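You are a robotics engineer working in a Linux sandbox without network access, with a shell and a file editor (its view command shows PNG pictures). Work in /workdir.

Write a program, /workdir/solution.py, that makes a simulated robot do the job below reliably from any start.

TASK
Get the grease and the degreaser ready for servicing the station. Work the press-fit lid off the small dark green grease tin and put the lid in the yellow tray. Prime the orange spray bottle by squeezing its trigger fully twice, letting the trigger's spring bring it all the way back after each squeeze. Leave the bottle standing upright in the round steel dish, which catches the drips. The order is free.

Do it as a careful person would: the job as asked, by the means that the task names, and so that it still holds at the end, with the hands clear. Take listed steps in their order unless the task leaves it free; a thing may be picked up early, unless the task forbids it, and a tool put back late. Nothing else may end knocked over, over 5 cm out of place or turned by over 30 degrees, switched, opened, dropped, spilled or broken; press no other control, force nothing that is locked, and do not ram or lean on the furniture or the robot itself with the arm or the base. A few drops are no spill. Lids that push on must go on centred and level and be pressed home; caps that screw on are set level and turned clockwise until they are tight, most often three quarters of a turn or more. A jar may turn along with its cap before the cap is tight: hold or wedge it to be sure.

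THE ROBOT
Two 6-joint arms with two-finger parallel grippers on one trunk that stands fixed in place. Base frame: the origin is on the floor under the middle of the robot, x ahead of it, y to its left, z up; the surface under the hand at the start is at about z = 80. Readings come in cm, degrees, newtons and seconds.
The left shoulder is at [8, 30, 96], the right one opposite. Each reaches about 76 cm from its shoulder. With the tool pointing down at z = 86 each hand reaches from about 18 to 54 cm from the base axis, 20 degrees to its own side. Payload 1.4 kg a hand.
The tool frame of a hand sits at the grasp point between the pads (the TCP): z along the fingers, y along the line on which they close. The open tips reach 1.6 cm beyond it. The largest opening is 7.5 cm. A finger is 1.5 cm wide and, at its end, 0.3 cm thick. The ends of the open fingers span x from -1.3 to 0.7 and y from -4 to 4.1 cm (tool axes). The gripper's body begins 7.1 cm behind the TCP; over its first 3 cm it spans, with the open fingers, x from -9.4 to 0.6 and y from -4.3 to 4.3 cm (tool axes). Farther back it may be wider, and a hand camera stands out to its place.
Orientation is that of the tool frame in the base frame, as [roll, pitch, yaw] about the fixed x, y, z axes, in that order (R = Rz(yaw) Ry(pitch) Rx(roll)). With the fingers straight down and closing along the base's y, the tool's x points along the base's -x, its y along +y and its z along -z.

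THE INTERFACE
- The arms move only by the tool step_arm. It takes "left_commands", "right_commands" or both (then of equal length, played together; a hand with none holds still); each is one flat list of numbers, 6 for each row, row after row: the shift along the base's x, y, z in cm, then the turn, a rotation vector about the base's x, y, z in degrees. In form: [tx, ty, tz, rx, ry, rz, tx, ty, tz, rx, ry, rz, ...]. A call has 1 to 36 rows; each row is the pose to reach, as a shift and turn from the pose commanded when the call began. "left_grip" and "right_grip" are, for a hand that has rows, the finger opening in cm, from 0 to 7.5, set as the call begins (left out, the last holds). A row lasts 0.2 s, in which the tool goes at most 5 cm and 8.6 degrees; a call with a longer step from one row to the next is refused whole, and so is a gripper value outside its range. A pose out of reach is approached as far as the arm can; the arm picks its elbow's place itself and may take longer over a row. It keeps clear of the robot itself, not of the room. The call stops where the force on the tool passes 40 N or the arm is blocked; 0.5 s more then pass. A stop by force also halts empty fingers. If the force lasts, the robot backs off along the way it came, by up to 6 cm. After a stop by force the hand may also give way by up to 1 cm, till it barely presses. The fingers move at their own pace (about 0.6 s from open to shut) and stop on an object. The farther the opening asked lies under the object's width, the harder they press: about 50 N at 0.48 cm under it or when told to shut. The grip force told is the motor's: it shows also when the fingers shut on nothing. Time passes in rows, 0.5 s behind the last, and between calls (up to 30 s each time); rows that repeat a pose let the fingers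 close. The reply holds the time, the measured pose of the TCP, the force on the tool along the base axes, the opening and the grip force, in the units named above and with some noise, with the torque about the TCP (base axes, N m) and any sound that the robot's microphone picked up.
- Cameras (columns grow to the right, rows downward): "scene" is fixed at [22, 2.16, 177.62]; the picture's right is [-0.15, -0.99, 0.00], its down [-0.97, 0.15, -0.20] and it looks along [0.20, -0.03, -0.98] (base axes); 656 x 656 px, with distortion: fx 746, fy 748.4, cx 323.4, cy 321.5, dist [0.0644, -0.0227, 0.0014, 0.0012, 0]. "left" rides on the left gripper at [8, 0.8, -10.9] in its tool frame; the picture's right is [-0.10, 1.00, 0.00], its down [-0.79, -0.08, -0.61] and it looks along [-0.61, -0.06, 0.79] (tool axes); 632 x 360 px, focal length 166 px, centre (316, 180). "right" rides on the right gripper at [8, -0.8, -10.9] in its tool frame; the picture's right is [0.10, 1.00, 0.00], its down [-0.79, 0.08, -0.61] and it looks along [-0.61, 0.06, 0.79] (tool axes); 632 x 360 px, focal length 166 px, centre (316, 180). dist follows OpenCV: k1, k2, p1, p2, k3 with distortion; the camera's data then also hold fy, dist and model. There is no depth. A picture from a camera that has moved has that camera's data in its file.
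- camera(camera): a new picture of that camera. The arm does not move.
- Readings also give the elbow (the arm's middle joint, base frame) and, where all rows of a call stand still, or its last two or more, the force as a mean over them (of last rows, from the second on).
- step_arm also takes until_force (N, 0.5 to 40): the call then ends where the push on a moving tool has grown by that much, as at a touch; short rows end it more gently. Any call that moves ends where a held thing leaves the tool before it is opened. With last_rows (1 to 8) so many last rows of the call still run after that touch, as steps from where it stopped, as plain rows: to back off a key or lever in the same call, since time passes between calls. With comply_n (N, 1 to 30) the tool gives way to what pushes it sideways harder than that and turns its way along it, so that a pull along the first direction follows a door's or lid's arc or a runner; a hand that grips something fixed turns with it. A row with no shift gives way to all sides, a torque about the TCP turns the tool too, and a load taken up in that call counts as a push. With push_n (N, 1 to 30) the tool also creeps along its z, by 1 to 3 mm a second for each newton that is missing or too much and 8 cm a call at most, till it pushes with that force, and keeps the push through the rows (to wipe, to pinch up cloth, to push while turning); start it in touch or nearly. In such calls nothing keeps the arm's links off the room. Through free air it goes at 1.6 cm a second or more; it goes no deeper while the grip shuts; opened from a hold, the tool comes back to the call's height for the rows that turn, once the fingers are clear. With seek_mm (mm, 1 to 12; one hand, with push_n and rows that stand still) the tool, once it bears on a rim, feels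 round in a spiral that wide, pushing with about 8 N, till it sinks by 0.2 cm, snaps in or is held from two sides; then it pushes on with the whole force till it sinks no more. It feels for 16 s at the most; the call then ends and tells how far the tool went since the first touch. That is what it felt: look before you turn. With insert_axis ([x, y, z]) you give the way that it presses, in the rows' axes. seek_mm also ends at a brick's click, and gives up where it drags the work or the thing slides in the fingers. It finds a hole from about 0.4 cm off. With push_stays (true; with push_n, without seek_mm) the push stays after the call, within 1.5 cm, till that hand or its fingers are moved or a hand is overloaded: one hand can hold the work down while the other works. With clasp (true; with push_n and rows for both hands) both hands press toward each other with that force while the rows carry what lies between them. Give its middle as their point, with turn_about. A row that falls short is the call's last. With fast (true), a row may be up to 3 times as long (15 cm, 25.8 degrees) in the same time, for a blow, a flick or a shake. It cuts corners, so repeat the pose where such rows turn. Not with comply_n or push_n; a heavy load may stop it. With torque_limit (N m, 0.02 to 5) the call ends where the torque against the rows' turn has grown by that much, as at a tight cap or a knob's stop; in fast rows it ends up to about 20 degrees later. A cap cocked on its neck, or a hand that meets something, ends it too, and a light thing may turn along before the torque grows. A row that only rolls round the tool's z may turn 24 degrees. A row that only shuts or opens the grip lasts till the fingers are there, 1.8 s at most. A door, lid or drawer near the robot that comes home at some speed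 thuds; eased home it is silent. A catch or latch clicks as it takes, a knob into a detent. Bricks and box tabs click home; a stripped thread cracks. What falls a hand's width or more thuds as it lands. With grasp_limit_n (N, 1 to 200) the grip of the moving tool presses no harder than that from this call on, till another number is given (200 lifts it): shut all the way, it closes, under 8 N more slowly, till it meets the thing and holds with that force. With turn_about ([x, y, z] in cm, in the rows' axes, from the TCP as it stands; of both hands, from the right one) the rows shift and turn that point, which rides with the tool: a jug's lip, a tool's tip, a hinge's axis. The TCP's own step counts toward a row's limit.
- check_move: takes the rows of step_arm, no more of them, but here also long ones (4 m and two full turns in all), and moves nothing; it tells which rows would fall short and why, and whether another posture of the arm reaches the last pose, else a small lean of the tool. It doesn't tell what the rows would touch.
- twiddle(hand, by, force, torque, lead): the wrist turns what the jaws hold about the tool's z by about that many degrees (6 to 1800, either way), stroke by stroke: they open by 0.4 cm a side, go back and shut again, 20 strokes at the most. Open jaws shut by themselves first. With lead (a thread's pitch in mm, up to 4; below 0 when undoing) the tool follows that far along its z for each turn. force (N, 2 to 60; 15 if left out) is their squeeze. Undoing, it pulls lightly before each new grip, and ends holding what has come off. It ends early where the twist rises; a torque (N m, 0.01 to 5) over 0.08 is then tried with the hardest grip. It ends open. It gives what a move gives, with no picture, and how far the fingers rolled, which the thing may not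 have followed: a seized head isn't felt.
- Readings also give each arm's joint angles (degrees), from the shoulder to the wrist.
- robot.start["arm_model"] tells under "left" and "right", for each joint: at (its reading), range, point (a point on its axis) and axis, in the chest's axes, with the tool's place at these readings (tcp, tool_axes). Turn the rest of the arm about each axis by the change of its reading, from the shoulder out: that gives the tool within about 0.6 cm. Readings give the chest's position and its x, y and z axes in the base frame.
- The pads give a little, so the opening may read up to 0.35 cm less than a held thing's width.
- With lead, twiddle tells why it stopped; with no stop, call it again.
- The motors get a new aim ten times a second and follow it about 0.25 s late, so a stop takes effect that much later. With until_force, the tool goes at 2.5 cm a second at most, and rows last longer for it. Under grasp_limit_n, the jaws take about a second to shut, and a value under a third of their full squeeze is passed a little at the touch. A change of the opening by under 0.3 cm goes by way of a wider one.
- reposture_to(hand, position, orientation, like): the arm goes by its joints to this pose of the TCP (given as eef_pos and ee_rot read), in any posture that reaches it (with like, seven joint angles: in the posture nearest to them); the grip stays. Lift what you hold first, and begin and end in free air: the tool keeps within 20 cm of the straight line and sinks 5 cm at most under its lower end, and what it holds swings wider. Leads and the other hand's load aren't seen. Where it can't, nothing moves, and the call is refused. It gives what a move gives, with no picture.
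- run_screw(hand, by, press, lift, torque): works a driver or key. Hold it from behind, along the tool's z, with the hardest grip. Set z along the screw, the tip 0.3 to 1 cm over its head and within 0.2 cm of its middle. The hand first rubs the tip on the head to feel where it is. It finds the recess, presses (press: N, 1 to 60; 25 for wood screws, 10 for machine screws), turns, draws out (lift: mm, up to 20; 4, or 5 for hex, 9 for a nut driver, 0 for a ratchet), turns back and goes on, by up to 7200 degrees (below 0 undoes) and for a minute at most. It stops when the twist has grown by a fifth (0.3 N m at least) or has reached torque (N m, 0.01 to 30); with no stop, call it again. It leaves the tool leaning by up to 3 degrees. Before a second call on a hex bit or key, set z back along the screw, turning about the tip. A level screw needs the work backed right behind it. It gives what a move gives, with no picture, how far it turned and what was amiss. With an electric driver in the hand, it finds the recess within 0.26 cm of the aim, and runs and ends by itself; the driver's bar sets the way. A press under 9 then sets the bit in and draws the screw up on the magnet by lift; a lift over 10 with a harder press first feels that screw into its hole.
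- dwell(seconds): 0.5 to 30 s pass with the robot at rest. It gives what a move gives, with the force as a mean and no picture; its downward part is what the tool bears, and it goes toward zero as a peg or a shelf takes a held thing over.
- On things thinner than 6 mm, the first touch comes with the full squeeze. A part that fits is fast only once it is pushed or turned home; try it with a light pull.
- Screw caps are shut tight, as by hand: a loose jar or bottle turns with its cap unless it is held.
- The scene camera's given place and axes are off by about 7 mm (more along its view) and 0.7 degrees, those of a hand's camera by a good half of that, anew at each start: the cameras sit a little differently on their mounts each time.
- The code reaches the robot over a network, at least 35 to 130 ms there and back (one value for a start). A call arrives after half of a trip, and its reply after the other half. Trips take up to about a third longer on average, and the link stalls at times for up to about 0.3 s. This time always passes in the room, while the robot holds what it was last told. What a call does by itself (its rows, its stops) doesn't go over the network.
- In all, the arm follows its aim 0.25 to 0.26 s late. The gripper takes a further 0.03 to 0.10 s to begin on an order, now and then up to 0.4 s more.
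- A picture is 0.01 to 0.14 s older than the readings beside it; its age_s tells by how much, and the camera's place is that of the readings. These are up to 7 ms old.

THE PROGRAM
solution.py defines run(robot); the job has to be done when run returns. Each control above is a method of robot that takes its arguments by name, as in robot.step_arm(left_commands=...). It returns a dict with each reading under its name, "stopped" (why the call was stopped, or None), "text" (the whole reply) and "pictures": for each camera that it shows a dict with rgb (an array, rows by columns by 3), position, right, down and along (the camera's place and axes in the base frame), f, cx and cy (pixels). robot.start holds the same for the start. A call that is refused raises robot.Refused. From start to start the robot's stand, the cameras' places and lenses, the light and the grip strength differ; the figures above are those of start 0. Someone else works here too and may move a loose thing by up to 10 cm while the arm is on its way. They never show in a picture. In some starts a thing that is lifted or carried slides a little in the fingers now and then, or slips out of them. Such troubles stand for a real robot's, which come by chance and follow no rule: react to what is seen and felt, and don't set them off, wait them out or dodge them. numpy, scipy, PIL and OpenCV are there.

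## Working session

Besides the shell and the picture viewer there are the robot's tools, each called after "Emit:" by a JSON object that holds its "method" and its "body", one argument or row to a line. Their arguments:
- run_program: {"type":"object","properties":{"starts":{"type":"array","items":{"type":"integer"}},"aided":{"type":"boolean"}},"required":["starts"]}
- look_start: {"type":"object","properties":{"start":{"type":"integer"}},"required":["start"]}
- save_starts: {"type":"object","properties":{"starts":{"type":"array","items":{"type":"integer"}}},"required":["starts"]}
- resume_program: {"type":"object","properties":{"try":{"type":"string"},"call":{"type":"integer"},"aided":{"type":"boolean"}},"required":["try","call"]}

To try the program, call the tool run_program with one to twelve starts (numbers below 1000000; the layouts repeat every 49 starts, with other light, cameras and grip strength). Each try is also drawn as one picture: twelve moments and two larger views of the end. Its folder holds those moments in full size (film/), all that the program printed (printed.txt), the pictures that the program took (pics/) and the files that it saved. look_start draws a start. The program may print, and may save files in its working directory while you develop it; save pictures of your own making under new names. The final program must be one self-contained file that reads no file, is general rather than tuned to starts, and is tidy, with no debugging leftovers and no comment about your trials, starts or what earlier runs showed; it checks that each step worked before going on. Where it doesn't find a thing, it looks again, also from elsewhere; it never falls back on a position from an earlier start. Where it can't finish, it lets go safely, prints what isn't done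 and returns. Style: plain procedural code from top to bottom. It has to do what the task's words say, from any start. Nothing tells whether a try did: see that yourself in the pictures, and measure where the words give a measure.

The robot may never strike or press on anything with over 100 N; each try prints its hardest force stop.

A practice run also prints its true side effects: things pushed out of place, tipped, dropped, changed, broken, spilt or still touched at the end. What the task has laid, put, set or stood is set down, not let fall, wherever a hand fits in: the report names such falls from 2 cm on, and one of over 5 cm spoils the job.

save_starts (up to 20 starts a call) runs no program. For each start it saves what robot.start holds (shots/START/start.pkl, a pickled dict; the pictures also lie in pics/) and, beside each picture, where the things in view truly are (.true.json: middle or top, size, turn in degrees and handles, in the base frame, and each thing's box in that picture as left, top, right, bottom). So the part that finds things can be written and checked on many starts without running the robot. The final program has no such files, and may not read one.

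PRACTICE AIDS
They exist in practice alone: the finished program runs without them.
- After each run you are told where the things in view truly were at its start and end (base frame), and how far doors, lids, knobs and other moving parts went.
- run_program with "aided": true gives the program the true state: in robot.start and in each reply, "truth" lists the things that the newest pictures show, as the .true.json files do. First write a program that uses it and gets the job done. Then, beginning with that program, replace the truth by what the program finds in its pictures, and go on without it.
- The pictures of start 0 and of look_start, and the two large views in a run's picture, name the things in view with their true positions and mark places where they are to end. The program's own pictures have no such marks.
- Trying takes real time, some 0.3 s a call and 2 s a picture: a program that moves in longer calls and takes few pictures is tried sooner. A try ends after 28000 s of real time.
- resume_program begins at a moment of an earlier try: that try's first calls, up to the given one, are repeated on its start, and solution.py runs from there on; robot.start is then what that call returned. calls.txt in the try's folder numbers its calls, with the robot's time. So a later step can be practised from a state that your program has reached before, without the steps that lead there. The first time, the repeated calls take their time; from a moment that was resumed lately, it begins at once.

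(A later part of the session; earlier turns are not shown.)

```bash
cd /workdir/dev; cat short.sh; cat bottle_only.sh; ls /workdir; ls /workdir/tries 2>/dev/null | tail -15; sh short.sh 043_start116 230 | head -90
```

```text
# short.sh run : compact view of dbg.txt
sed -E 's/ \[\[[^]]*\], -0.0\]$//; s/stopped in row.*the commanded pose.*/STOP/; s/ q \[/ q[/; s/  +/ /g' /workdir/runs/$1*/dbg.txt | grep -v "^mv" | cut -c1-${2:-190}
cat a_vision.py b_arm.py c_main.py > ../solution.py
cat >> ../solution.py <<F
STEPS=STEPS[:2]
$1
F
dev
m0.png
m1.png
pics
runs
shots
solution.py
start0
summ.py
z.png
z2.png
calib left [-0.05 -0.13 0.06] 0.99
calib right [ 0.63 -0.06 -0.15] 0.96
find#0 dish 0.73 [ 48.75 -21. 80. ] 0.0 
find#1 bottle 0.90 [45.79 -5.04 80. ] 90 
find#2 bottle 0.91 [45.8 -5.02 80. ] 90 
see#3 t 10.6 r bottle [44.34 -2.2 82.17] [-1.85 -7. ] 102 | 0.83 d 3.8 tip [ 0.52 8.06 14.32] w 4.2 
see#4 t 16.8 r bottle [44.68 -2.65 82.57] [-3.23 -6.21] 101 | 0.84 d 0.7 tip [ 0.28 2.97 14.59] w 4.2 
see#5 t 22.1 r bottle [44.58 -2.58 82.51] [-2.9 -5.97] 100 | 0.77 d 0.1 tip [-0.03 1.43 14.83] w 4.2 
see#6 t 25.8 r bottle [44.57 -2.91 82.39] [-2.33 -5.25] 109 | 0.71 d 0.4 tip [ 0.32 0.24 14.9 ] w 4.2 
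see#7 t 30.6 r bottle [44.58 -2.69 82.57] [-2.72 -5.67] 98 | 0.66 d 0.3 tip [-0.36 0.13 14.45] w 4.2 
see#8 t 35.1 r bottle [44.51 -2.69 82.48] [-2.13 -5.57] 98 | 0.71 d 0.1 tip [ 0.22 0.24 14.85] w 4.2 
see#9 t 39.9 r bottle [44.27 -2.89 82.39] [-0.1 -5.56] 89 | 0.67 d 0.3 tip [ 0.54 -0.6 14.7 ] w 4.2 
grip r t 43.6 p [43.39, -4.17, 97.18] F [-2.4, -2.6, 0.9] w 3.22 32.3 q[46, 12, 143, -63, 125, 6] 
see#10 t 43.6 r bottle [44.47 -3.1 82.43] [-0.71 -3.44] 110 | 0.66 d 0.5 tip [-0.11 -0.67 14.71] w 3.22 
see#11 t 49.2 r bottle [44.3 -2.64 88.05] [-2.17 -5.48] 99 | 0.64 d 0.4 tip [ 0.08 -0.74 14.7 ] w 3.22 
note r t 52.2 p [42.41, -4.66, 100.3] F [-0.8, 0.8, -2.1] w 3.22 32.8 q[47, 1, 138, -41, 125, 7] STOP
see#12 t 52.2 r bottle [42.56 -4.53 85.45] [2.62 0.03] 100 | 0.70 d 0.1 tip [ 0.04 -0.75 14.7 ] w 3.22 
see#13 t 55.5 r bottle [44.25 -2.93 87.83] [-1.97 -4.44] 95 | 0.64 d 0.2 tip [ 0.16 -0.92 14.73] w 3.22 
see#14 t 58.6 r bottle [44.62 -2.43 89.19] [-1.24 -4.95] 103 | 0.68 d 0.2 tip [ 0.01 -0.58 14.65] w 3.22 
watch 0.62 0.51 [ 48.75 -21. 80. ] 
see#16 t 64.8 r bottle [ 47.02 -17.8 89.64] [ 0.69 -11.76] 91 | 0.70 d 0.4 tip [ 0.06 -0.45 14.79] w 3.09 
note r t 68.7 p [44.75, -21.27, 99.74] F [-0.7, 0.1, -2.2] w 3.09 32.5 q[12, -14, 152, -39, 90, 6] STOP
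see#17 t 68.7 r bottle [ 44.22 -19.79 84.98] [ 6.91 -4.58] 98 | 0.68 d 0.2 tip [-0. -0.3 14.72] w 3.09 
see#18 t 72.0 r bottle [ 47.29 -19.46 88.13] [-0.7 -5.52] 92 | 0.70 d 0.2 tip [ 0.03 -0.36 14.76] w 3.09 
note r t 75.3 p [45.09, -21.41, 99.19] F [-0.5, 0.4, -0.9] w 3.09 32.2 q[12, -12, 152, -42, 92, 6] STOP
see#19 t 75.3 r bottle [ 44.69 -20.11 84.32] [ 5.61 -4.2 ] 93 | 0.67 d 0.2 tip [ 0.07 -0.51 14.8 ] w 3.09 
watch 0.45 0.28 [ 48.75 -21.25 80. ] 
note r t 79.7 p [46.3, -21.07, 98.95] F [-0.6, 0.0, 0.1] w 3.09 32.7 q[13, -2, 156, -64, 92, 5] STOP
see#21 t 79.7 r bottle [ 48.2 -19.49 84.22] [-3.15 -5.31] 97 | 0.69 d 0.2 tip [ 0.04 -0.5 14.8 ] w 3.09 
see#22 t 83.4 r bottle [ 47.85 -19.39 83.97] [-1.23 -5.15] 92 | 0.68 d 0.6 tip [ 0.09 -0.56 14.84] w 3.09 
see#23 t 87.0 r bottle [ 47.97 -19.58 83.97] [-3.53 -2.87] 90 | 0.64 d 0.2 tip [-0.03 -0.74 13.24] w 3.94 
see#24 t 89.8 r bottle [ 48.18 -19.44 84.1 ] [-5.26 -3.21] 92 | 0.60 d 0.3 tip [ 0.02 -0.74 13.22] w 3.79 
see#25 t 92.6 r bottle [ 48.57 -19.47 84.22] [-8.1 -3. ] 104 | 0.53 d 0.4 tip [-0.11 -0.77 13.19] w 3.77 
see#26 t 95.8 r bottle [ 47.88 -19.62 84.16] [-5.34 -2.19] 104 | 0.57 d 0.7 tip [-0.12 -0.65 13.17] w 3.77 
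see#27 t 98.6 r bottle [ 47.24 -19.63 84.15] [-3.68 -1.79] 104 | 0.55 d 0.6 tip [-0.12 -0.71 13.17] w 3.77 
see#28 t 102.8 r bottle [ 46.13 -19.86 84.15] [ 5.5 -1.24] 104 | 0.70 d 1.1 tip [ 0.45 -0.15 15.74] w 4.15 
see#29 t 105.9 r bottle [ 45.93 -20.52 84.14] [6.41 0.6 ] 114 | 0.65 d 0.7 tip [ 0.36 -0.27 15.86] w 4.15 
see#30 t 108.9 r bottle [ 45.54 -20.79 84.14] [8.42 1.08] 120 | 0.65 d 0.5 tip [ 0.28 -0.14 15.75] w 4.15 
see#31 t 111.9 r bottle [ 46.24 -20.77 83.87] [2.07 0.13] 118 | 0.61 d 0.8 tip [-0.36 -0.88 15.26] w 4.17 
see#32 t 114.9 r bottle [ 45.76 -21. 83.97] [4.44 0.93] 124 | 0.58 d 0.5 tip [-0.36 -0.7 14.68] w 4.17 
find#33 dish 0.55 [ 48.75 -21. 80. ] 0.0 
find#34 bottle 0.73 [ 47.02 -22.09 81.4 ] 107 
find#35 dish 0.55 [ 48.75 -21. 80. ] 0.0 
find#36 bottle 0.73 [ 47.02 -22.09 81.4 ] 107 
note r t 131.0 p [34.58, -27.94, 97.81] F [-2.8, -1.8, 2.6] w 7.48 0.0 q[-4, -51, 175, -30, 76, -1] ['right hand out of reach, approached as far as the arm can: row 3 (row 3: joint 3 at its end (1 is at the shoulder); short by 1.4
find#37 bottle 0.73 [ 46.83 -21.91 81.4 ] 107 
see#38 t 131.0 r bottle [ 46.55 -20.87 85.37] [-5.42 -1.53] 120 | 0.72 d 4.1 tip [-1.04 11.16 13.43] w 7.48 
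see#39 t 138.4 r bottle [ 45.74 -20.96 84.16] [-3.61 -1.2 ] 113 | 0.78 d 1.5 tip [ 1.17 2.92 15.84] w 7.48 
see#40 t 141.9 r bottle [ 45.6 -20.89 84.18] [-3.13 -0.99] 114 | 0.78 d 0.2 tip [ 1.9 3.13 14.92] w 7.48 
see#41 t 145.6 r bottle [ 45.59 -20.8 84.23] [-2.36 -1.03] 117 | 0.77 d 0.1 tip [ 1.81 1.72 14.69] w 7.48 
see#42 t 149.6 r bottle [ 45.58 -20.78 84.04] [-2.3 -1.18] 116 | 0.75 d 0.2 tip [ 1.51 0.17 15.11] w 7.48 
see#43 t 153.2 r bottle [ 45.56 -20.89 83.94] [-2.23 -1.22] 116 | 0.70 d 0.2 tip [ 1.56 -0.95 15. ] w 7.47 
note r t 158.5 p [43.92, -20.61, 98.83] F [-2.8, -0.1, 0.9] w 4.8 32.2 q[7, -3, 162, -72, 74, 0] ['heard: click', 'stops so far: 4']
squeeze r t 158.5 p [43.92, -20.61, 98.83] F [-2.8, -0.1, 0.9] w 4.8 32.2 q[7, -3, 162, -72, 74, 0] ['heard: click', 'stops so far: 4']
see#44 t 158.5 r bottle [ 45.72 -20.01 84.07] [-3.15 -3.43] 110 | 0.74 d 0.8 tip [ 0.71 -0.77 14.82] w 4.8 
see#45 t 164.9 r bottle [ 45.36 -20. 84. ] [-2.66 -1.32] 115 | 0.68 d 0.9 tip [ 0.98 -0.95 14.71] w 7.48 
see#46 t 168.1 r bottle [ 45.36 -19.85 84. ] [-2.93 -1.75] 114 | 0.69 d 0.1 tip [ 1.37 -1.11 14.74] w 7.48 
see#47 t 171.1 r bottle [ 45.31 -19.9 83.95] [-2.72 -1.78] 115 | 0.70 d 0.1 tip [ 1.74 -1.16 14.84] w 7.48 
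note r t 177.5 p [43.52, -19.46, 98.82] F [0.0, -0.7, -0.1] w 4.98 30.5 q[10, -4, 162, -70, 77, 0] ['heard: click', 'stops so far: 4']
squeeze r t 177.5 p [43.52, -19.46, 98.82] F [0.0, -0.7, -0.1] w 4.98 30.5 q[10, -4, 162, -70, 77, 0] ['heard: click', 'stops so far: 4']
see#48 t 177.5 r bottle [ 44.96 -19.15 84.05] [-2.47 -3.05] 110 | 0.72 d 0.8 tip [ 0.82 -1. 14.79] w 4.98 
see#49 t 184.4 r bottle [ 44.81 -19.25 83.97] [-2.05 -1.42] 117 | 0.70 d 0.8 tip [ 1.23 -1.07 14.9 ] w 7.51 
see#50 t 187.3 r bottle [ 44.76 -19.29 83.97] [-1.93 -1.34] 118 | 0.71 d 0.1 tip [ 1.46 -1.19 14.91] w 7.51 
note r t 194.5 p [36.84, -21.25, 98.4] F [4.2, 1.2, -1.5] w 7.51 0.0 q[8, -26, 175, -62, 74, 1] ['right hand out of reach, approached as far as the arm can: row 3 (row 3: joint 3 at its end (1 is at the shoulder); short by 1.7 cm 
note r t 195.3 p [36.77, -21.37, 98.85] F [4.2, 1.8, -1.4] w 7.51 0.1 q[7, -27, 175, -61, 74, 0] ['right hand out of reach, approached as far as the arm can: row 1 (row 1: joint 3 at its end (1 is at the shoulder); short by 2.2 cm
find#51 open tin 0.28 [50.38 26.82 80. ] 0 
find#52 tray 0.99 [46.54 23.23 80. ] 0 
find#53 dish 0.57 [ 48.75 -21. 80. ] 0.0 
find#54 tin 0.65 [ 68.25 -39.35 80. ] 0 0.58 [68.37 0.88 80. ] 0 1.00 [48.87 9.18 80. ] 0 
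see#55 t 202.3 l tin [48.69 8.4 79.73] [ 0.23 -0.78] -37 | 0.93 d 0.8 tip [-3.11 1.01 11.5 ] w 7.48 
see#56 t 205.0 l tin [48.58 8.41 79.77] [ 0.37 -0.82] -37 | 0.93 d 0.1 tip [-1.68 0.07 8.15] w 7.48 
see#57 t 207.2 l tin [48.51 8.39 79.82] [ 0.41 -0.94] -37 | 0.92 d 0.1 tip [-0.73 -0.06 5.76] w 7.48 
see#58 t 209.2 l tin [48.43 8.42 79.87] [ 0.6 -1.13] -37 | 0.86 d 0.1 tip [0.03 0. 3.92] w 7.48 
grip l t 213.1 p [48.33, 8.53, 85.31] F [-3.4, 2.3, 0.5] w 4.61 31.4 q[27, 41, 78, 42, 88, -9] ['stops so far: 4']
see#59 t 213.1 l tin [48.45 8.48 79.89] [ 0.5 -1.31] -36 | 0.87 d 0.1 tip [0.32 0.04 3.92] w 4.61 
see#60 t 220.1 l tin [48.49 8.38 84.24] [ 7.48 28.18] -30 | 0.85 d 0.1 tip [0.25 0.04 3.97] w 4.61 
see#61 t 223.8 r tin [47.72 11.7 87.39] [ 4.04 26.62] -30 | 0.80 d 4.6 tip [ 2.06 -7.77 -2.45] w 7.51 
see#62 t 228.1 r tin [47.5 11.31 86.92] [ 4.63 25.79] -30 | 0.72 d 0.7 tip [ 0.07 -3.66 1.71] w 7.51 
see#63 t 231.3 r tin [47.59 10.98 87.15] [ 4.77 26.2 ] -30 | 0.74 d 0.4 tip [-0.26 -3.73 0.67] w 7.51 
see#64 t 234.7 r tin [47.14 10.84 87.02] [ 4.93 26.06] -30 | 0.70 d 0.5 tip [ 0.33 -1.23 1.3 ] w 7.51 
see#65 t 239.3 r tin [47.28 10.94 87.2 ] [ 4.66 26.08] -30 | 0.68 d 0.2 tip [-0.12 -1.53 0.93] w 7.51 
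see#66 t 243.1 r tin [47.03 10.7 86.89] [ 4.94 26.08] -30 | 0.72 d 0.5 tip [0.06 0.72 1.7 ] w 7.51 
see#67 t 248.0 r tin [47.1 10.68 87.05] [ 5.17 26.37] -30 | 0.73 d 0.2 tip [-0.16 0.64 0.98] w 7.51 
see#68 t 251.9 r tin [47.12 10.7 87.07] [ 4.98 26.18] -30 | 0.77 d 0.0 tip [-0.06 0.47 1.22] w 7.51 
grip r t 255.9 p [46.63, 10.36, 88.53] F [0.6, 0.5, 0.0] w 4.33 36.8 q[42, 36, 109, -34, 77, -16] ['stops so far: 4']
see#69 t 255.9 r tin [47.05 10.64 87.08] [ 5.42 25.98] -30 | 0.86 d 0.1 tip [0.01 0.54 1.27] w 4.33 
see#70 t 255.9 l tin [48.47 8.48 84.38] [ 7.15 28.03] -30 | 0.80 d 0.0 tip [0.28 0.05 3.95] w 4.61 
 gap 0.05 [1.5, -2.0, -4.7] 4.57 4.32
 gap 0.13 [2.0, -3.0, -2.9] 4.57 4.32
 gap 0.20 [-0.9, -2.9, -4.5] 4.57 4.32
```

```bash
cd /workdir/dev; sed -E 's/  +/ /g' /workdir/runs/043_start116*/dbg.txt | grep -E "^(mv|note|grip|watch)" | sed -n 22,62p | cut -c1-420
```

```text
mv r 39.1 n 2 by [ 0.17 0.05 -0.64] [-0.5 0.5 0.1] lag [ 0.4 0.2 0.2 0.1 -0.3 -0. ] p [43.2 -4.11 97.07] q [46.4, 11.7, 143.0, -62.6, 124.9, 6.7] w 4.2
mv r 39.9 n 1 by [ 0.11 -0.01 0.13] [ 0.1 -0.1 0.1] lag [ 0.4 0.2 0.3 0.3 -0.4 0.1] p [43.28 -4.11 97.12] q [46.3, 11.7, 142.9, -62.5, 124.8, 6.7] w 4.2
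mv r 43.6 n 1 by [0. 0. 0.] [0 0 0] lag [ 0.3 0.3 0.2 0.4 -0.2 0.2] p [43.39 -4.17 97.18] q [46.2, 11.9, 142.7, -62.7, 125.0, 6.4] w 3.22
grip r t 43.6 p [43.39, -4.17, 97.18] F [-2.4, -2.6, 0.9] w 3.22 32.3 q [46, 12, 143, -63, 125, 6] 
mv r 46.4 n 2 by [-0.46 -0.14 1.46] [ 2.6 -2.2 -0.1] lag [ 0. 0.2 1.5 2.2 -2.1 0. ] p [43.18 -4.2 97.31] q [46.4, 11.6, 143.4, -63.7, 125.2, 6.7] w 3.22
mv r 47.6 n 3 by [-0.25 -0.11 2.83] [ 1.9 -1.9 -0.2] lag [ 0.4 0.4 4.1 5.8 -5.4 -0.2] p [42.61 -4.59 97.54] q [46.7, 8.6, 143.7, -58.8, 125.2, 6.5] w 3.22
mv r 49.2 n 5 by [0.32 0.28 6.6 ] [ 3.6 -3.3 -0.3] lag [ 0.4 0.3 5.5 7.6 -7.1 -0.7] p [ 42.89 -4.18 102.74] q [46.7, 1.0, 138.7, -48.6, 125.1, 6.6] w 3.22
note r t 52.2 p [42.41, -4.66, 100.3] F [-0.8, 0.8, -2.1] w 3.22 32.8 q [47, 1, 138, -41, 125, 7] stopped in row 1 (right hand): the arm was blocked; the commanded pose is now the measured one ['stops so far: 1', 'stopped in row 1 (right hand): the arm was blocked; the commanded pose is now the measured one']
mv r 52.2 n 1 by [ 0.09 -0.06 1.43] [ 0.5 -0.7 -0.4] lag [ 0.5 0.4 4.7 6.6 -6.5 -0.5] p [ 42.41 -4.66 100.3 ] q [46.8, 1.0, 138.2, -40.7, 125.3, 6.7] w 3.22
mv r 55.5 n 3 by [0.58 0.4 3.88] [ 6.1 -5.5 -0.2] lag [ 0.4 0.3 6.3 9.1 -8.1 -0.7] p [ 43.08 -4.15 102.62] q [46.7, 1.0, 137.3, -45.3, 125.3, 6.3] w 3.22
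mv r 58.6 n 2 by [ 0.08 -0.05 1.62] [ 1.6 -0.9 -0.1] lag [ 0.3 -0.1 6.7 9.1 -8. -0.9] p [ 43.29 -3.88 103.84] q [46.7, 0.4, 136.0, -45.0, 125.3, 6.7] w 3.22
watch 0.62 0.51 [ 48.75 -21. 80. ] 
mv r 64.8 n 12 by [ 2.62 -17.17 0.25] [ 1. -1.6 -0.3] lag [ 0.1 -0.1 6.6 4.1 -10.9 0.1] p [ 46.07 -21.06 104.15] q [12.3, -14.9, 148.4, -42.3, 92.6, 12.0] w 3.09
note r t 68.7 p [44.75, -21.27, 99.74] F [-0.7, 0.1, -2.2] w 3.09 32.5 q [12, -14, 152, -39, 90, 6] stopped in row 2 (right hand): the arm was blocked; the commanded pose is now the measured one ['stops so far: 2', 'stopped in row 2 (right hand): the arm was blocked; the commanded pose is now the measured one']
mv r 68.7 n 2 by [-0.28 -0.06 0.03] [-5.9 -3.9 1.3] lag [ 0.6 0. 5.5 2.7 -10.2 0. ] p [ 44.75 -21.27 99.74] q [11.8, -14.0, 151.6, -39.3, 89.5, 6.4] w 3.09
mv r 72.0 n 3 by [0.89 0.11 4.36] [ 1.4 -9.8 -1.2] lag [ 0.3 0. 6.8 3.2 -11.9 -0.1] p [ 45.9 -21.16 102.83] q [12.2, -12.7, 151.6, -48.8, 90.8, 5.5] w 3.09
note r t 75.3 p [45.09, -21.41, 99.19] F [-0.5, 0.4, -0.9] w 3.09 32.2 q [12, -12, 152, -42, 92, 6] stopped in row 1 (right hand): the arm was blocked; the commanded pose is now the measured one ['stops so far: 3', 'stopped in row 1 (right hand): the arm was blocked; the commanded pose is now the measured one']
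mv r 75.3 n 1 by [-0.19 0. 1.3 ] [ 0.5 -2.2 -0.4] lag [ 0.5 0.1 5.9 2.6 -10.8 -0.1] p [ 45.09 -21.41 99.19] q [12.4, -11.9, 152.2, -42.5, 91.5, 5.5] w 3.09
watch 0.45 0.28 [ 48.75 -21.25 80. ] 
note r t 79.7 p [46.3, -21.07, 98.95] F [-0.6, 0.0, 0.1] w 3.09 32.7 q [13, -2, 156, -64, 92, 5] stopped in row 2 (right hand): the arm was blocked; the commanded pose is now the measured one ['stops so far: 4', 'stopped in row 2 (right hand): the arm was blocked; the commanded pose is now the measured one']
mv r 79.7 n 2 by [ 0.75 0.3 -0.15] [ 1.8 -8.6 0.1] lag [ 0. 0.1 3. 1.6 -5.6 0. ] p [ 46.3 -21.07 98.95] q [12.6, -2.4, 155.9, -64.0, 91.5, 4.9] w 3.09
mv r 83.4 n 4 by [-0.18 0.18 -3.09] [-0.6 5.6 0.3] lag [-0.4 0.1 0.1 0.9 0.3 0.2] p [ 46.52 -20.93 98.75] q [12.7, -1.0, 155.7, -65.5, 91.6, 4.9] w 3.09
mv r 87.0 n 1 by [0. 0. 0.] [0 0 0] lag [-0.2 -0.2 1.6 1. -2.7 -0.7] p [ 46.33 -20.61 97.27] q [12.8, 0.0, 155.7, -63.5, 90.8, 5.5] w 3.94
mv r 89.8 n 4 by [-0.02 0.37 1.44] [-0. 0. 0.] lag [-0. -0. 2.8 1.5 -4.9 -0.4] p [ 46.13 -20.47 97.44] q [13.4, -2.8, 154.5, -57.3, 91.7, 5.6] w 3.79
mv r 92.6 n 4 by [0.05 0.27 1.33] [-0. 0. 0.] lag [ 0.2 0.2 4. 2.1 -7.1 -0. ] p [ 45.9 -20.41 97.56] q [14.1, -5.2, 153.2, -51.3, 92.8, 5.6] w 3.77
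mv r 95.8 n 4 by [0.11 0.14 1.19] [-0. 0. 0.] lag [ 0.5 0.3 5.2 2.6 -9.1 -0. ] p [ 45.75 -20.4 97.57] q [14.2, -6.8, 151.8, -46.1, 92.9, 5.6] w 3.77
mv r 98.6 n 4 by [0.16 0.18 1.26] [-0. 0. 0.] lag [ 0.9 0.4 6.4 3.2 -11.4 0.1] p [ 45.56 -20.29 97.65] q [14.6, -8.5, 150.2, -40.5, 93.5, 5.7] w 3.77
mv r 101.6 n 4 by [0.21 0.17 1.21] [-0. 0. 0.] lag [ 1.2 0.5 7.5 3.7 -13.5 0.1] p [ 45.43 -20.21 97.73] q [14.7, -9.6, 148.4, -35.4, 93.5, 5.7] w 3.77
mv r 102.8 n 1 by [0. 0. 0.] [0 0 0] lag [ 0.5 0.3 5.2 2.5 -9.2 0.2] p [ 46.14 -20.04 100.06] q [14.8, -10.5, 147.5, -38.0, 93.6, 5.8] w 4.15
mv r 105.9 n 3 by [-0.08 -0.37 -0.97] [-0.4 2.1 0.2] lag [ 0.3 0.1 4.2 2.1 -7.4 0.1] p [ 46.26 -20.22 100.14] q [14.2, -10.5, 147.0, -37.3, 92.9, 5.8] w 4.15
mv r 108.9 n 3 by [-0.08 -0.47 -1.07] [-0.5 2.5 0.2] lag [ 0.2 -0. 3.2 1.6 -5.7 -0.1] p [ 46.31 -20.5 99.99] q [13.2, -10.5, 146.6, -36.2, 91.4, 5.8] w 4.15
mv r 111.9 n 3 by [-0.08 -0.43 -0.94] [-0.4 2. 0.2] lag [ 0.2 -0. 2.9 1.4 -5.3 0.1] p [ 46.21 -20.95 99.41] q [12.2, -10.4, 146.5, -34.5, 90.4, 5.9] w 4.17
mv r 114.9 n 2 by [-0.14 -0.02 -0.69] [-0.2 1.2 0.1] lag [ 0.1 0. 2.7 1.2 -5. -0.1] p [ 46.16 -21. 98.89] q [11.9, -9.9, 146.5, -34.1, 89.7, 5.8] w 4.17
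mv r 117.9 n 1 by [-0.57 -0.12 0.13] [0. 0. 0.] lag [-0.2 -0. 2.8 1.3 -5.2 -0.1] p [ 45.88 -21.08 98.89] q [11.9, -10.7, 147.0, -33.6, 89.8, 5.9] w 4.17
mv r 118.7 n 1 by [-0.96 -0.19 0.28] [ 0. -0.1 -0. ] lag [-0.1 0. 3.1 1.4 -5.9 -0.1] p [ 44.86 -21.32 98.87] q [11.8, -13.5, 148.4, -31.6, 89.7, 5.9] w 4.18
mv r 119.5 n 1 by [-0.7 -0.11 0.47] [ 0.2 -0.8 0.1] lag [-0.1 -0.1 3. 1.4 -5.6 -0. ] p [ 44.15 -21.36 99.52] q [12.0, -16.2, 149.7, -31.3, 89.9, 5.8] w 4.15
mv r 120.3 n 1 by [-0.85 -0.26 0.02] [0. 0.3 0. ] lag [-0.3 -0.1 2.6 1.4 -5.1 -0. ] p [ 43.45 -21.61 99.85] q [11.9, -18.8, 150.6, -29.8, 89.8, 5.8] w 4.15
mv r 121.1 n 1 by [-1.11 -0.21 -0.1 ] [-0. 0.5 0. ] lag [-0.3 -0. 2.5 1.3 -4.8 0.1] p [ 42.33 -21.86 99.88] q [11.9, -22.0, 152.3, -28.1, 89.8, 5.8] w 4.15
mv r 122.3 n 3 by [-5.71 -1.19 1.17] [-0. 0.3 0.1] lag [-0.2 -0.1 2.5 1.4 -4.6 0.2] p [ 36.49 -22.96 101.12] q [12.3, -43.1, 157.7, -12.3, 90.2, 5.9] w 4.15
mv r 123.4 n 2 by [-3.49 -3. 0. ] [0. 0. 0.] lag [-0.1 -0.1 2.3 1.3 -4.5 0.1] p [ 32.93 -26.03 101.26] q [1.4, -58.0, 160.2, 0.2, 79.5, 3.7] w 4.15
mv r 124.7 n 3 by [ 0.07 -7.97 -1.26] [ -5.6 -2.9 -11. ] lag [-0. -0.1 2.6 0.4 -5.2 0.4] p [ 32.93 -33.98 99.75] q [-19.5, -57.9, 165.0, -5.9, 70.7, -3.8] w 4.15
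```

```bash
cd /workdir/dev; for d in /workdir/runs/04[1-3]_start*; do echo $d $(grep -c "^note r.*blocked" $d/dbg.txt) ; done; for s in 108 110 113; do echo; sed -E 's/  +/ /g' /workdir/runs/043_start$s*/dbg.txt | awk '/^grip r/{c++} c==1' | grep -E "^(mv|note|grip|watch|see)" | head -24 | cut -c1-170; done
```

```text
/workdir/runs/041_start106 0
/workdir/runs/041_start23 0
/workdir/runs/042_start106 0
/workdir/runs/042_start107 0
/workdir/runs/042_start11 0
/workdir/runs/042_start22 0
/workdir/runs/042_start26 0
/workdir/runs/042_start28 0
/workdir/runs/043_start108 0
/workdir/runs/043_start109 0
/workdir/runs/043_start110 0
/workdir/runs/043_start111 0
/workdir/runs/043_start112 0
/workdir/runs/043_start113 0
/workdir/runs/043_start114 0
/workdir/runs/043_start115 0
/workdir/runs/043_start116 0
/workdir/runs/043_start117 0

grip r t 29.7 p [51.49, -0.18, 93.58] F [-2.0, -1.6, -0.1] w 3.19 33.9 q [42, 29, 118, -45, 122, 5] 
see#8 t 29.7 r bottle [50.61 -0.87 78.98] [7.67 3.42] 109 | 0.66 d 0.5 tip [-0.07 -0.49 14.56] w 3.19 
mv r 32.4 n 2 by [-0.68 -0.21 1.15] [ 1.6 -3.7 0. ] lag [ 0.1 -0.1 0.9 0.3 -1.7 -0.3] p [50.94 -0.38 93.53] q [42.4, 28.6, 120.3, -49.7, 121.8, 4.4] w 3.19
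mv r 33.5 n 3 by [-0.13 -0.01 2.7 ] [ 0.7 -2.1 -0.4] lag [ 0.4 0.3 3.4 3. -4.6 -0.7] p [50.46 -0.76 93.72] q [42.6, 26.8, 121.0, -47.3, 121.9, 3.3] w 3.19
mv r 35.1 n 5 by [0.35 0.37 6.51] [ 2.6 -2.9 -0.5] lag [ 0.8 0.7 5.9 6.3 -7.5 -0.4] p [50.47 -0.77 97.76] q [42.9, 21.3, 117.5, -37.9, 123.1, 2.9] w 3.19
see#9 t 35.1 r bottle [49.89 -1.93 83.14] [6.04 5.13] 110 | 0.67 d 0.1 tip [-0.1 -0.6 14.59] w 3.19 
mv r 37.9 n 2 by [0.47 0.41 2.51] [ 3.3 -2. 0.3] lag [ 0.5 0.4 6.3 7.5 -7.9 -0.2] p [51.15 -0.11 99.86] q [42.9, 20.8, 114.7, -36.8, 123.1, 3.6] w 3.19
see#10 t 37.9 r bottle [51.08 -0.64 85.15] [3.67 2.59] 108 | 0.67 d 0.2 tip [-0.09 -0.7 14.61] w 3.19 
watch 0.59 0.38 [ 55. -16.5 80. ] 
mv r 43.5 n 12 by [ 3.09 -17.21 0.45] [0.8 0.4 0.4] lag [ 0.6 0.2 5.8 3.7 -9.8 0.4] p [ 54.15 -17.1 100.81] q [17.1, 7.6, 128.4, -37.2, 97.7, 4.9] w 3.19
see#12 t 43.5 r bottle [ 53.41 -16.33 86.15] [ 6.54 -2.3 ] 95 | 0.66 d 0.2 tip [ 0.02 -0.63 14.59] w 3.19 
mv r 46.7 n 2 by [ 0.01 -0.26 -0.53] [-4.1 -2.5 1.2] lag [ 0.9 0.1 5.4 2.7 -10. 0.2] p [ 53.92 -17.24 100.63] q [16.6, 7.6, 130.5, -41.1, 95.4, 1.2] w 3.19
see#13 t 46.7 r bottle [ 53.57 -17.2 85.93] [4.97 0.72] 93 | 0.68 d 0.2 tip [ 0.05 -0.64 14.61] w 3.19 
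watch 0.63 0.36 [ 55. -17.25 80. ] 
mv r 53.9 n 9 by [ -0.42 -0.29 -11.68] [-4.3 9.4 -1.1] lag [ 0.2 -0.1 -0.3 -0.3 0.2 -0.2] p [ 54.18 -17.37 94.7 ] q [16.8, 18.3, 135.5, -57.3, 96.4, -0.2] w 3.19
see#15 t 53.9 r bottle [ 53.87 -17.67 80. ] [4.62 1.92] 92 | 0.70 d 0.2 tip [ 0.08 -0.69 14.63] w 3.19 
mv r 56.6 n 1 by [0. 0. 0.] [0 0 0] lag [ 0.1 -0. -0.4 -0.2 0.2 -0.1] p [ 54.23 -17.42 94.73] q [16.7, 18.3, 135.4, -57.3, 96.3, -0.3] w 3.54
see#16 t 56.6 r bottle [ 53.79 -17.68 79.96] [6.8 1.27] 90 | 0.70 d 0.1 tip [ 0.22 -0.25 14.74] w 3.54 
mv r 59.3 n 1 by [0. 0. 0.] [0 0 0] lag [ 0.1 0. -0.4 -0.2 0.3 -0.1] p [ 54.26 -17.45 94.75] q [16.7, 18.3, 135.4, -57.3, 96.3, -0.3] w 4.2
see#17 t 59.3 r bottle [ 53.84 -17.68 79.95] [6.3 0.98] 90 | 0.70 d 0.1 tip [ 0.26 -0.36 14.76] w 4.2 
mv r 62.0 n 1 by [-0.59 -0.11 0.07] [0. 0. 0.] lag [-0.1 0. 0.2 -0. -0.3 -0.1] p [ 53.93 -17.55 94.26] q [16.7, 18.2, 136.2, -57.3, 96.3, -0.3] w 4.2
mv r 62.7 n 1 by [-0.94 -0.13 0.63] [ 0.2 -0.7 0. ] lag [-0.1 0.1 0.5 0.1 -0.7 -0.2] p [ 52.97 -17.76 94.58] q [16.8, 16.2, 138.5, -58.0, 96.3, -0.3] w 4.2
mv r 63.4 n 1 by [-0.76 -0.06 0.4 ] [ 0.1 -0.4 -0.1] lag [-0.2 -0. 0.4 0.1 -0.6 -0. ] p [ 52.23 -17.72 95.1 ] q [17.5, 14.3, 140.1, -58.2, 97.3, -0.3] w 4.2
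mv r 64.2 n 1 by [-0.9 -0.27 -0.02] [0. 0.1 0.2] lag [-0.1 0. 0.4 0.2 -0.8 0.2] p [ 51.3 -18.02 95.01] q [17.4, 12.7, 142.3, -58.4, 97.3, -0.3] w 4.2

grip r t 63.7 p [44.46, -4.55, 96.19] F [-1.8, -2.3, 0.2] w 3.2 34.5 q [45, 12, 140, -55, 124, 7] 
see#15 t 63.7 r bottle [45.35 -3.82 81.31] [ 0.21 -2.32] 96 | 0.67 d 0.1 tip [ 0.09 -0.64 14.73] w 3.2 
mv r 66.6 n 2 by [-0.45 -0.05 1.44] [-0. -1.3 -0.1] lag [ 0.1 -0.1 1.4 0.8 -1.8 -0.2] p [44.13 -4.41 96.32] q [45.1, 11.4, 139.6, -53.8, 124.3, 6.3] w 3.2
mv r 67.8 n 3 by [-0.12 -0.19 2.81] [ 0.6 -1.5 -0.4] lag [ 0.6 0.4 3.9 4.6 -5.5 -0.6] p [43.49 -5.12 96.59] q [45.2, 7.7, 139.5, -46.6, 124.3, 5.4] w 3.2
mv r 69.3 n 5 by [0.52 0.52 6.54] [ 3.8 -3.6 -0.4] lag [ 0.5 0.4 5.5 7.2 -7.3 -0.5] p [ 44.08 -4.66 101.54] q [45.3, 2.3, 133.8, -38.1, 125.0, 5.0] w 3.2
see#16 t 69.3 r bottle [45.08 -4.58 86.7 ] [0.75 0.45] 99 | 0.71 d 0.2 tip [ 0.02 -0.38 14.66] w 3.2 
mv r 72.2 n 2 by [-0.32 -0.01 1.51] [ 2.8 -1.8 0.1] lag [ 0.4 0.3 5.5 7.9 -7.4 -0.6] p [ 43.95 -4.52 103.03] q [45.5, 0.9, 133.7, -39.0, 125.1, 5.3] w 3.2
see#17 t 72.2 r bottle [45.37 -3.88 88.24] [-0.9 -1.83] 99 | 0.71 d 0.0 tip [ 0.05 -0.39 14.66] w 3.2 
watch 0.80 0.65 [ 48.25 -21.25 80. ] 
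mv r 77.7 n 12 by [ 2.92 -17.29 0.02] [ 0.5 -0.2 -0.1] lag [ 0.4 0.2 5.2 2.9 -9.6 0.3] p [ 46.79 -21.68 103.36] q [11.6, -13.8, 144.8, -35.3, 92.3, 8.0] w 3.2
see#19 t 77.7 r bottle [ 47.66 -19.62 88.59] [ 0.59 -7.41] 92 | 0.61 d 0.1 tip [ 0.09 -0.55 14.73] w 3.2 
mv r 80.6 n 2 by [ 0.24 -0.13 -0.23] [-5.1 -1.8 1.5] lag [ 0.8 0.1 5.1 1.9 -10.1 0.3] p [ 46.69 -21.72 103.23] q [11.0, -13.7, 145.5, -36.5, 89.8, 3.7] w 3.2
see#20 t 80.6 r bottle [ 47.79 -20.89 88.42] [ 0.4 -2.29] 111 | 0.65 d 0.3 tip [-0.07 -0.36 14.68] w 3.2 
watch 0.59 0.48 [ 48.25 -21.25 80. ] 
mv r 87.4 n 8 by [ -0.4 -0.16 -10.82] [-1.7 8.4 -1. ] lag [ 0.1 -0. -0.3 0.1 0.8 -0.3] p [ 46.98 -21.76 97.84] q [11.1, -1.1, 153.9, -60.2, 90.2, 3.3] w 3.2
see#22 t 87.4 r bottle [ 48.75 -20.77 83.15] [-1.73 -2.93] 102 | 0.64 d 0.2 tip [ 0.01 -0.25 14.63] w 3.2 
mv r 90.8 n 1 by [0. 0. 0.] [0 0 0] lag [ 0.1 -0.3 -0.3 0.1 0.9 -0.8] p [ 46.98 -21.53 97.87] q [11.3, -1.1, 153.9, -60.2, 89.8, 3.3] w 3.48
see#23 t 90.8 r bottle [ 48.6 -20.74 82.99] [-0.97 -1.65] 98 | 0.67 d 0.2 tip [-0.08 -0.19 14.81] w 3.48 
mv r 93.4 n 1 by [0. 0. 0.] [0 0 0] lag [ 0.1 -0.3 -0.3 0.1 0.9 -1.1] p [ 46.97 -21.49 97.85] q [11.3, -1.1, 153.9, -60.2, 89.6, 3.3] w 4.17
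see#24 t 93.4 r bottle [ 48.56 -20.83 82.94] [-0.77 0.24] 99 | 0.67 d 0.1 tip [-0.43 -0.11 14.84] w 4.17 
mv r 95.9 n 2 by [-0.12 0.55 -0.07] [-0. 0. 0.] lag [ 0. -0. -0.1 -0.1 0.4 -0.4] p [ 46.89 -21.24 97.6 ] q [12.2, -0.8, 153.9, -60.0, 91.3, 3.7] w 4.17
see#25 t 95.9 r bottle [ 48.52 -20.54 82.96] [-1.25 -0.13] 98 | 0.66 d 0.3 tip [-0.4 -0.21 14.56] w 4.17 
mv r 98.4 n 2 by [-0.09 0.54 0.2 ] [-0. 0. 0.] lag [ 0.1 0. 0.3 0.1 -0.4 -0.2] p [ 46.72 -20.72 97.32] q [13.6, -0.8, 153.8, -59.1, 92.9, 3.7] w 4.17
see#26 t 98.4 r bottle [ 48.45 -20.48 82.95] [-0.97 -0.27] 97 | 0.69 d 0.1 tip [ 0.11 -0.09 14.27] w 4.17 

grip r t 50.4 p [55.3, -4.96, 94.53] F [-3.3, -1.7, 1.3] w 3.24 34.7 q [36, 29, 116, -47, 122, 8] 
see#12 t 50.4 r bottle [55.2 -4.27 79.73] [ 2.99 -2.5 ] 97 | 0.72 d 0.3 tip [-0.08 -0.91 14.67] w 3.24 
mv r 53.1 n 2 by [-0.19 0.04 1.52] [ 0.7 -1.2 -0.1] lag [ 0.1 0. 1. 0.4 -0.9 0.1] p [55.28 -4.98 94.63] q [35.5, 29.2, 116.1, -46.3, 121.9, 8.1] w 3.24
mv r 54.3 n 3 by [-0.17 0.06 2.92] [ 0.7 -1.4 -0.2] lag [ 0.6 0.3 3.7 2.6 -5. -0.3] p [54.6 -5.23 94.83] q [35.6, 26.7, 116.0, -40.5, 121.6, 8.5] w 3.24
mv r 55.9 n 5 by [0.51 0.31 6.72] [ 2.1 -4.1 -0.4] lag [ 0.8 0.6 6.3 5.6 -8.6 -0.6] p [54.89 -5.2 99. ] q [35.6, 22.1, 112.0, -32.3, 121.8, 7.3] w 3.24
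see#13 t 55.9 r bottle [54.75 -5.09 84.17] [ 3.87 -0.16] 101 | 0.72 d 0.6 tip [-0.12 -0.71 14.63] w 3.24 
mv r 58.8 n 2 by [0.03 0.26 2.55] [ 3.1 -2.1 -0.4] lag [ 0.6 0.6 6.5 6.5 -8.9 -0.6] p [ 55.15 -4.91 101.31] q [35.8, 20.7, 110.1, -31.3, 122.5, 8.3] w 3.24
see#14 t 58.8 r bottle [55.53 -4.24 86.51] [ 1.86 -2.38] 100 | 0.74 d 0.1 tip [-0.11 -0.72 14.62] w 3.24 
watch 0.81 0.77 [ 57.75 -20.5 80. ] 
mv r 64.4 n 12 by [ 3.01 -16.98 0.24] [ 0.9 -0.1 0.3] lag [ 0.7 0.2 6.4 2.9 -10.7 0. ] p [ 57.97 -21.5 101.59] q [11.1, 12.1, 119.9, -32.3, 98.2, 9.0] w 3.24
see#16 t 64.4 r bottle [ 57.83 -19.79 86.89] [ 3.98 -6.36] 101 | 0.71 d 0.1 tip [-0.15 -0.68 14.61] w 3.24 
mv r 67.2 n 1 by [ 0.15 -0.41 -0.07] [-3.1 -2.3 1.1] lag [ 0.8 -0.1 6.1 2. -11.2 0.3] p [ 58.04 -21.66 101.84] q [10.7, 12.1, 120.9, -35.0, 96.7, 6.5] w 3.24
see#17 t 67.2 r bottle [ 58.53 -20.33 87.07] [ 1.09 -4.87] 98 | 0.70 d 0.3 tip [-0.08 -0.81 14.62] w 3.24 
watch 0.30 0.27 [ 57. -20.5 80. ] 
mv r 74.8 n 11 by [ -0.39 -0.21 -12.44] [-4. 12.5 -0.2] lag [ 0.2 -0. -0.3 0. 0.4 -0.3] p [ 58.25 -21.9 95.88] q [10.3, 20.2, 125.5, -46.6, 96.1, 4.6] w 3.24
see#19 t 74.8 r bottle [ 58.08 -21.1 81.09] [ 3.56 -2.81] 99 | 0.71 d 0.4 tip [-0.09 -0.83 14.64] w 3.24 
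mv r 78.0 n 1 by [0. 0. 0.] [0 0 0] lag [ 0.2 -0.1 -0.1 0.1 -0.1 -0.2] p [ 58.24 -21.88 95.67] q [10.4, 20.3, 125.4, -46.1, 96.3, 4.7] w 3.65
see#20 t 78.0 r bottle [ 58.14 -21.08 81.03] [ 2.49 -2.36] 99 | 0.66 d 0.1 tip [-0.25 -1.01 14.45] w 3.65 
mv r 80.8 n 1 by [0. 0. 0.] [0 0 0] lag [ 0.2 -0. -0.1 0.1 -0.1 -0.1] p [ 58.26 -21.91 95.68] q [10.5, 20.3, 125.3, -46.1, 96.5, 4.7] w 4.22
see#21 t 80.8 r bottle [ 58.03 -21.14 81.02] [ 2.87 -1.98] 104 | 0.67 d 0.1 tip [-0.42 -1. 14.48] w 4.22 
mv r 83.1 n 1 by [-0.59 -0.04 0.1 ] [0. 0. 0.] lag [-0.1 -0.1 0.3 0.2 -0.4 0. ] p [ 58.01 -21.92 95.35] q [10.5, 20.2, 125.9, -46.3, 96.6, 4.7] w 4.22
mv r 84.0 n 1 by [-1.03 -0.08 0.54] [ 0.1 -0.3 0.1] lag [-0.1 0.1 0.4 0.2 -0.4 0.1] p [ 56.93 -22.17 95.77] q [10.5, 17.7, 128.7, -46.9, 96.5, 4.7] w 4.22
mv r 84.7 n 1 by [-0.74 0.12 0.25] [-0. 0. 0.1] lag [-0.3 0.2 0.2 0.1 -0.1 0.1] p [ 56.39 -22.18 96.22] q [10.6, 16.2, 129.9, -46.9, 96.6, 4.7] w 4.22
mv r 85.5 n 1 by [-1.08 0.07 -0.05] [-0.1 0.3 0. ] lag [-0.1 0.1 0.5 0.3 -0.4 0.1] p [ 55.17 -22. 95.93] q [11.2, 14.3, 132.5, -47.0, 97.2, 4.7] w 4.22
```

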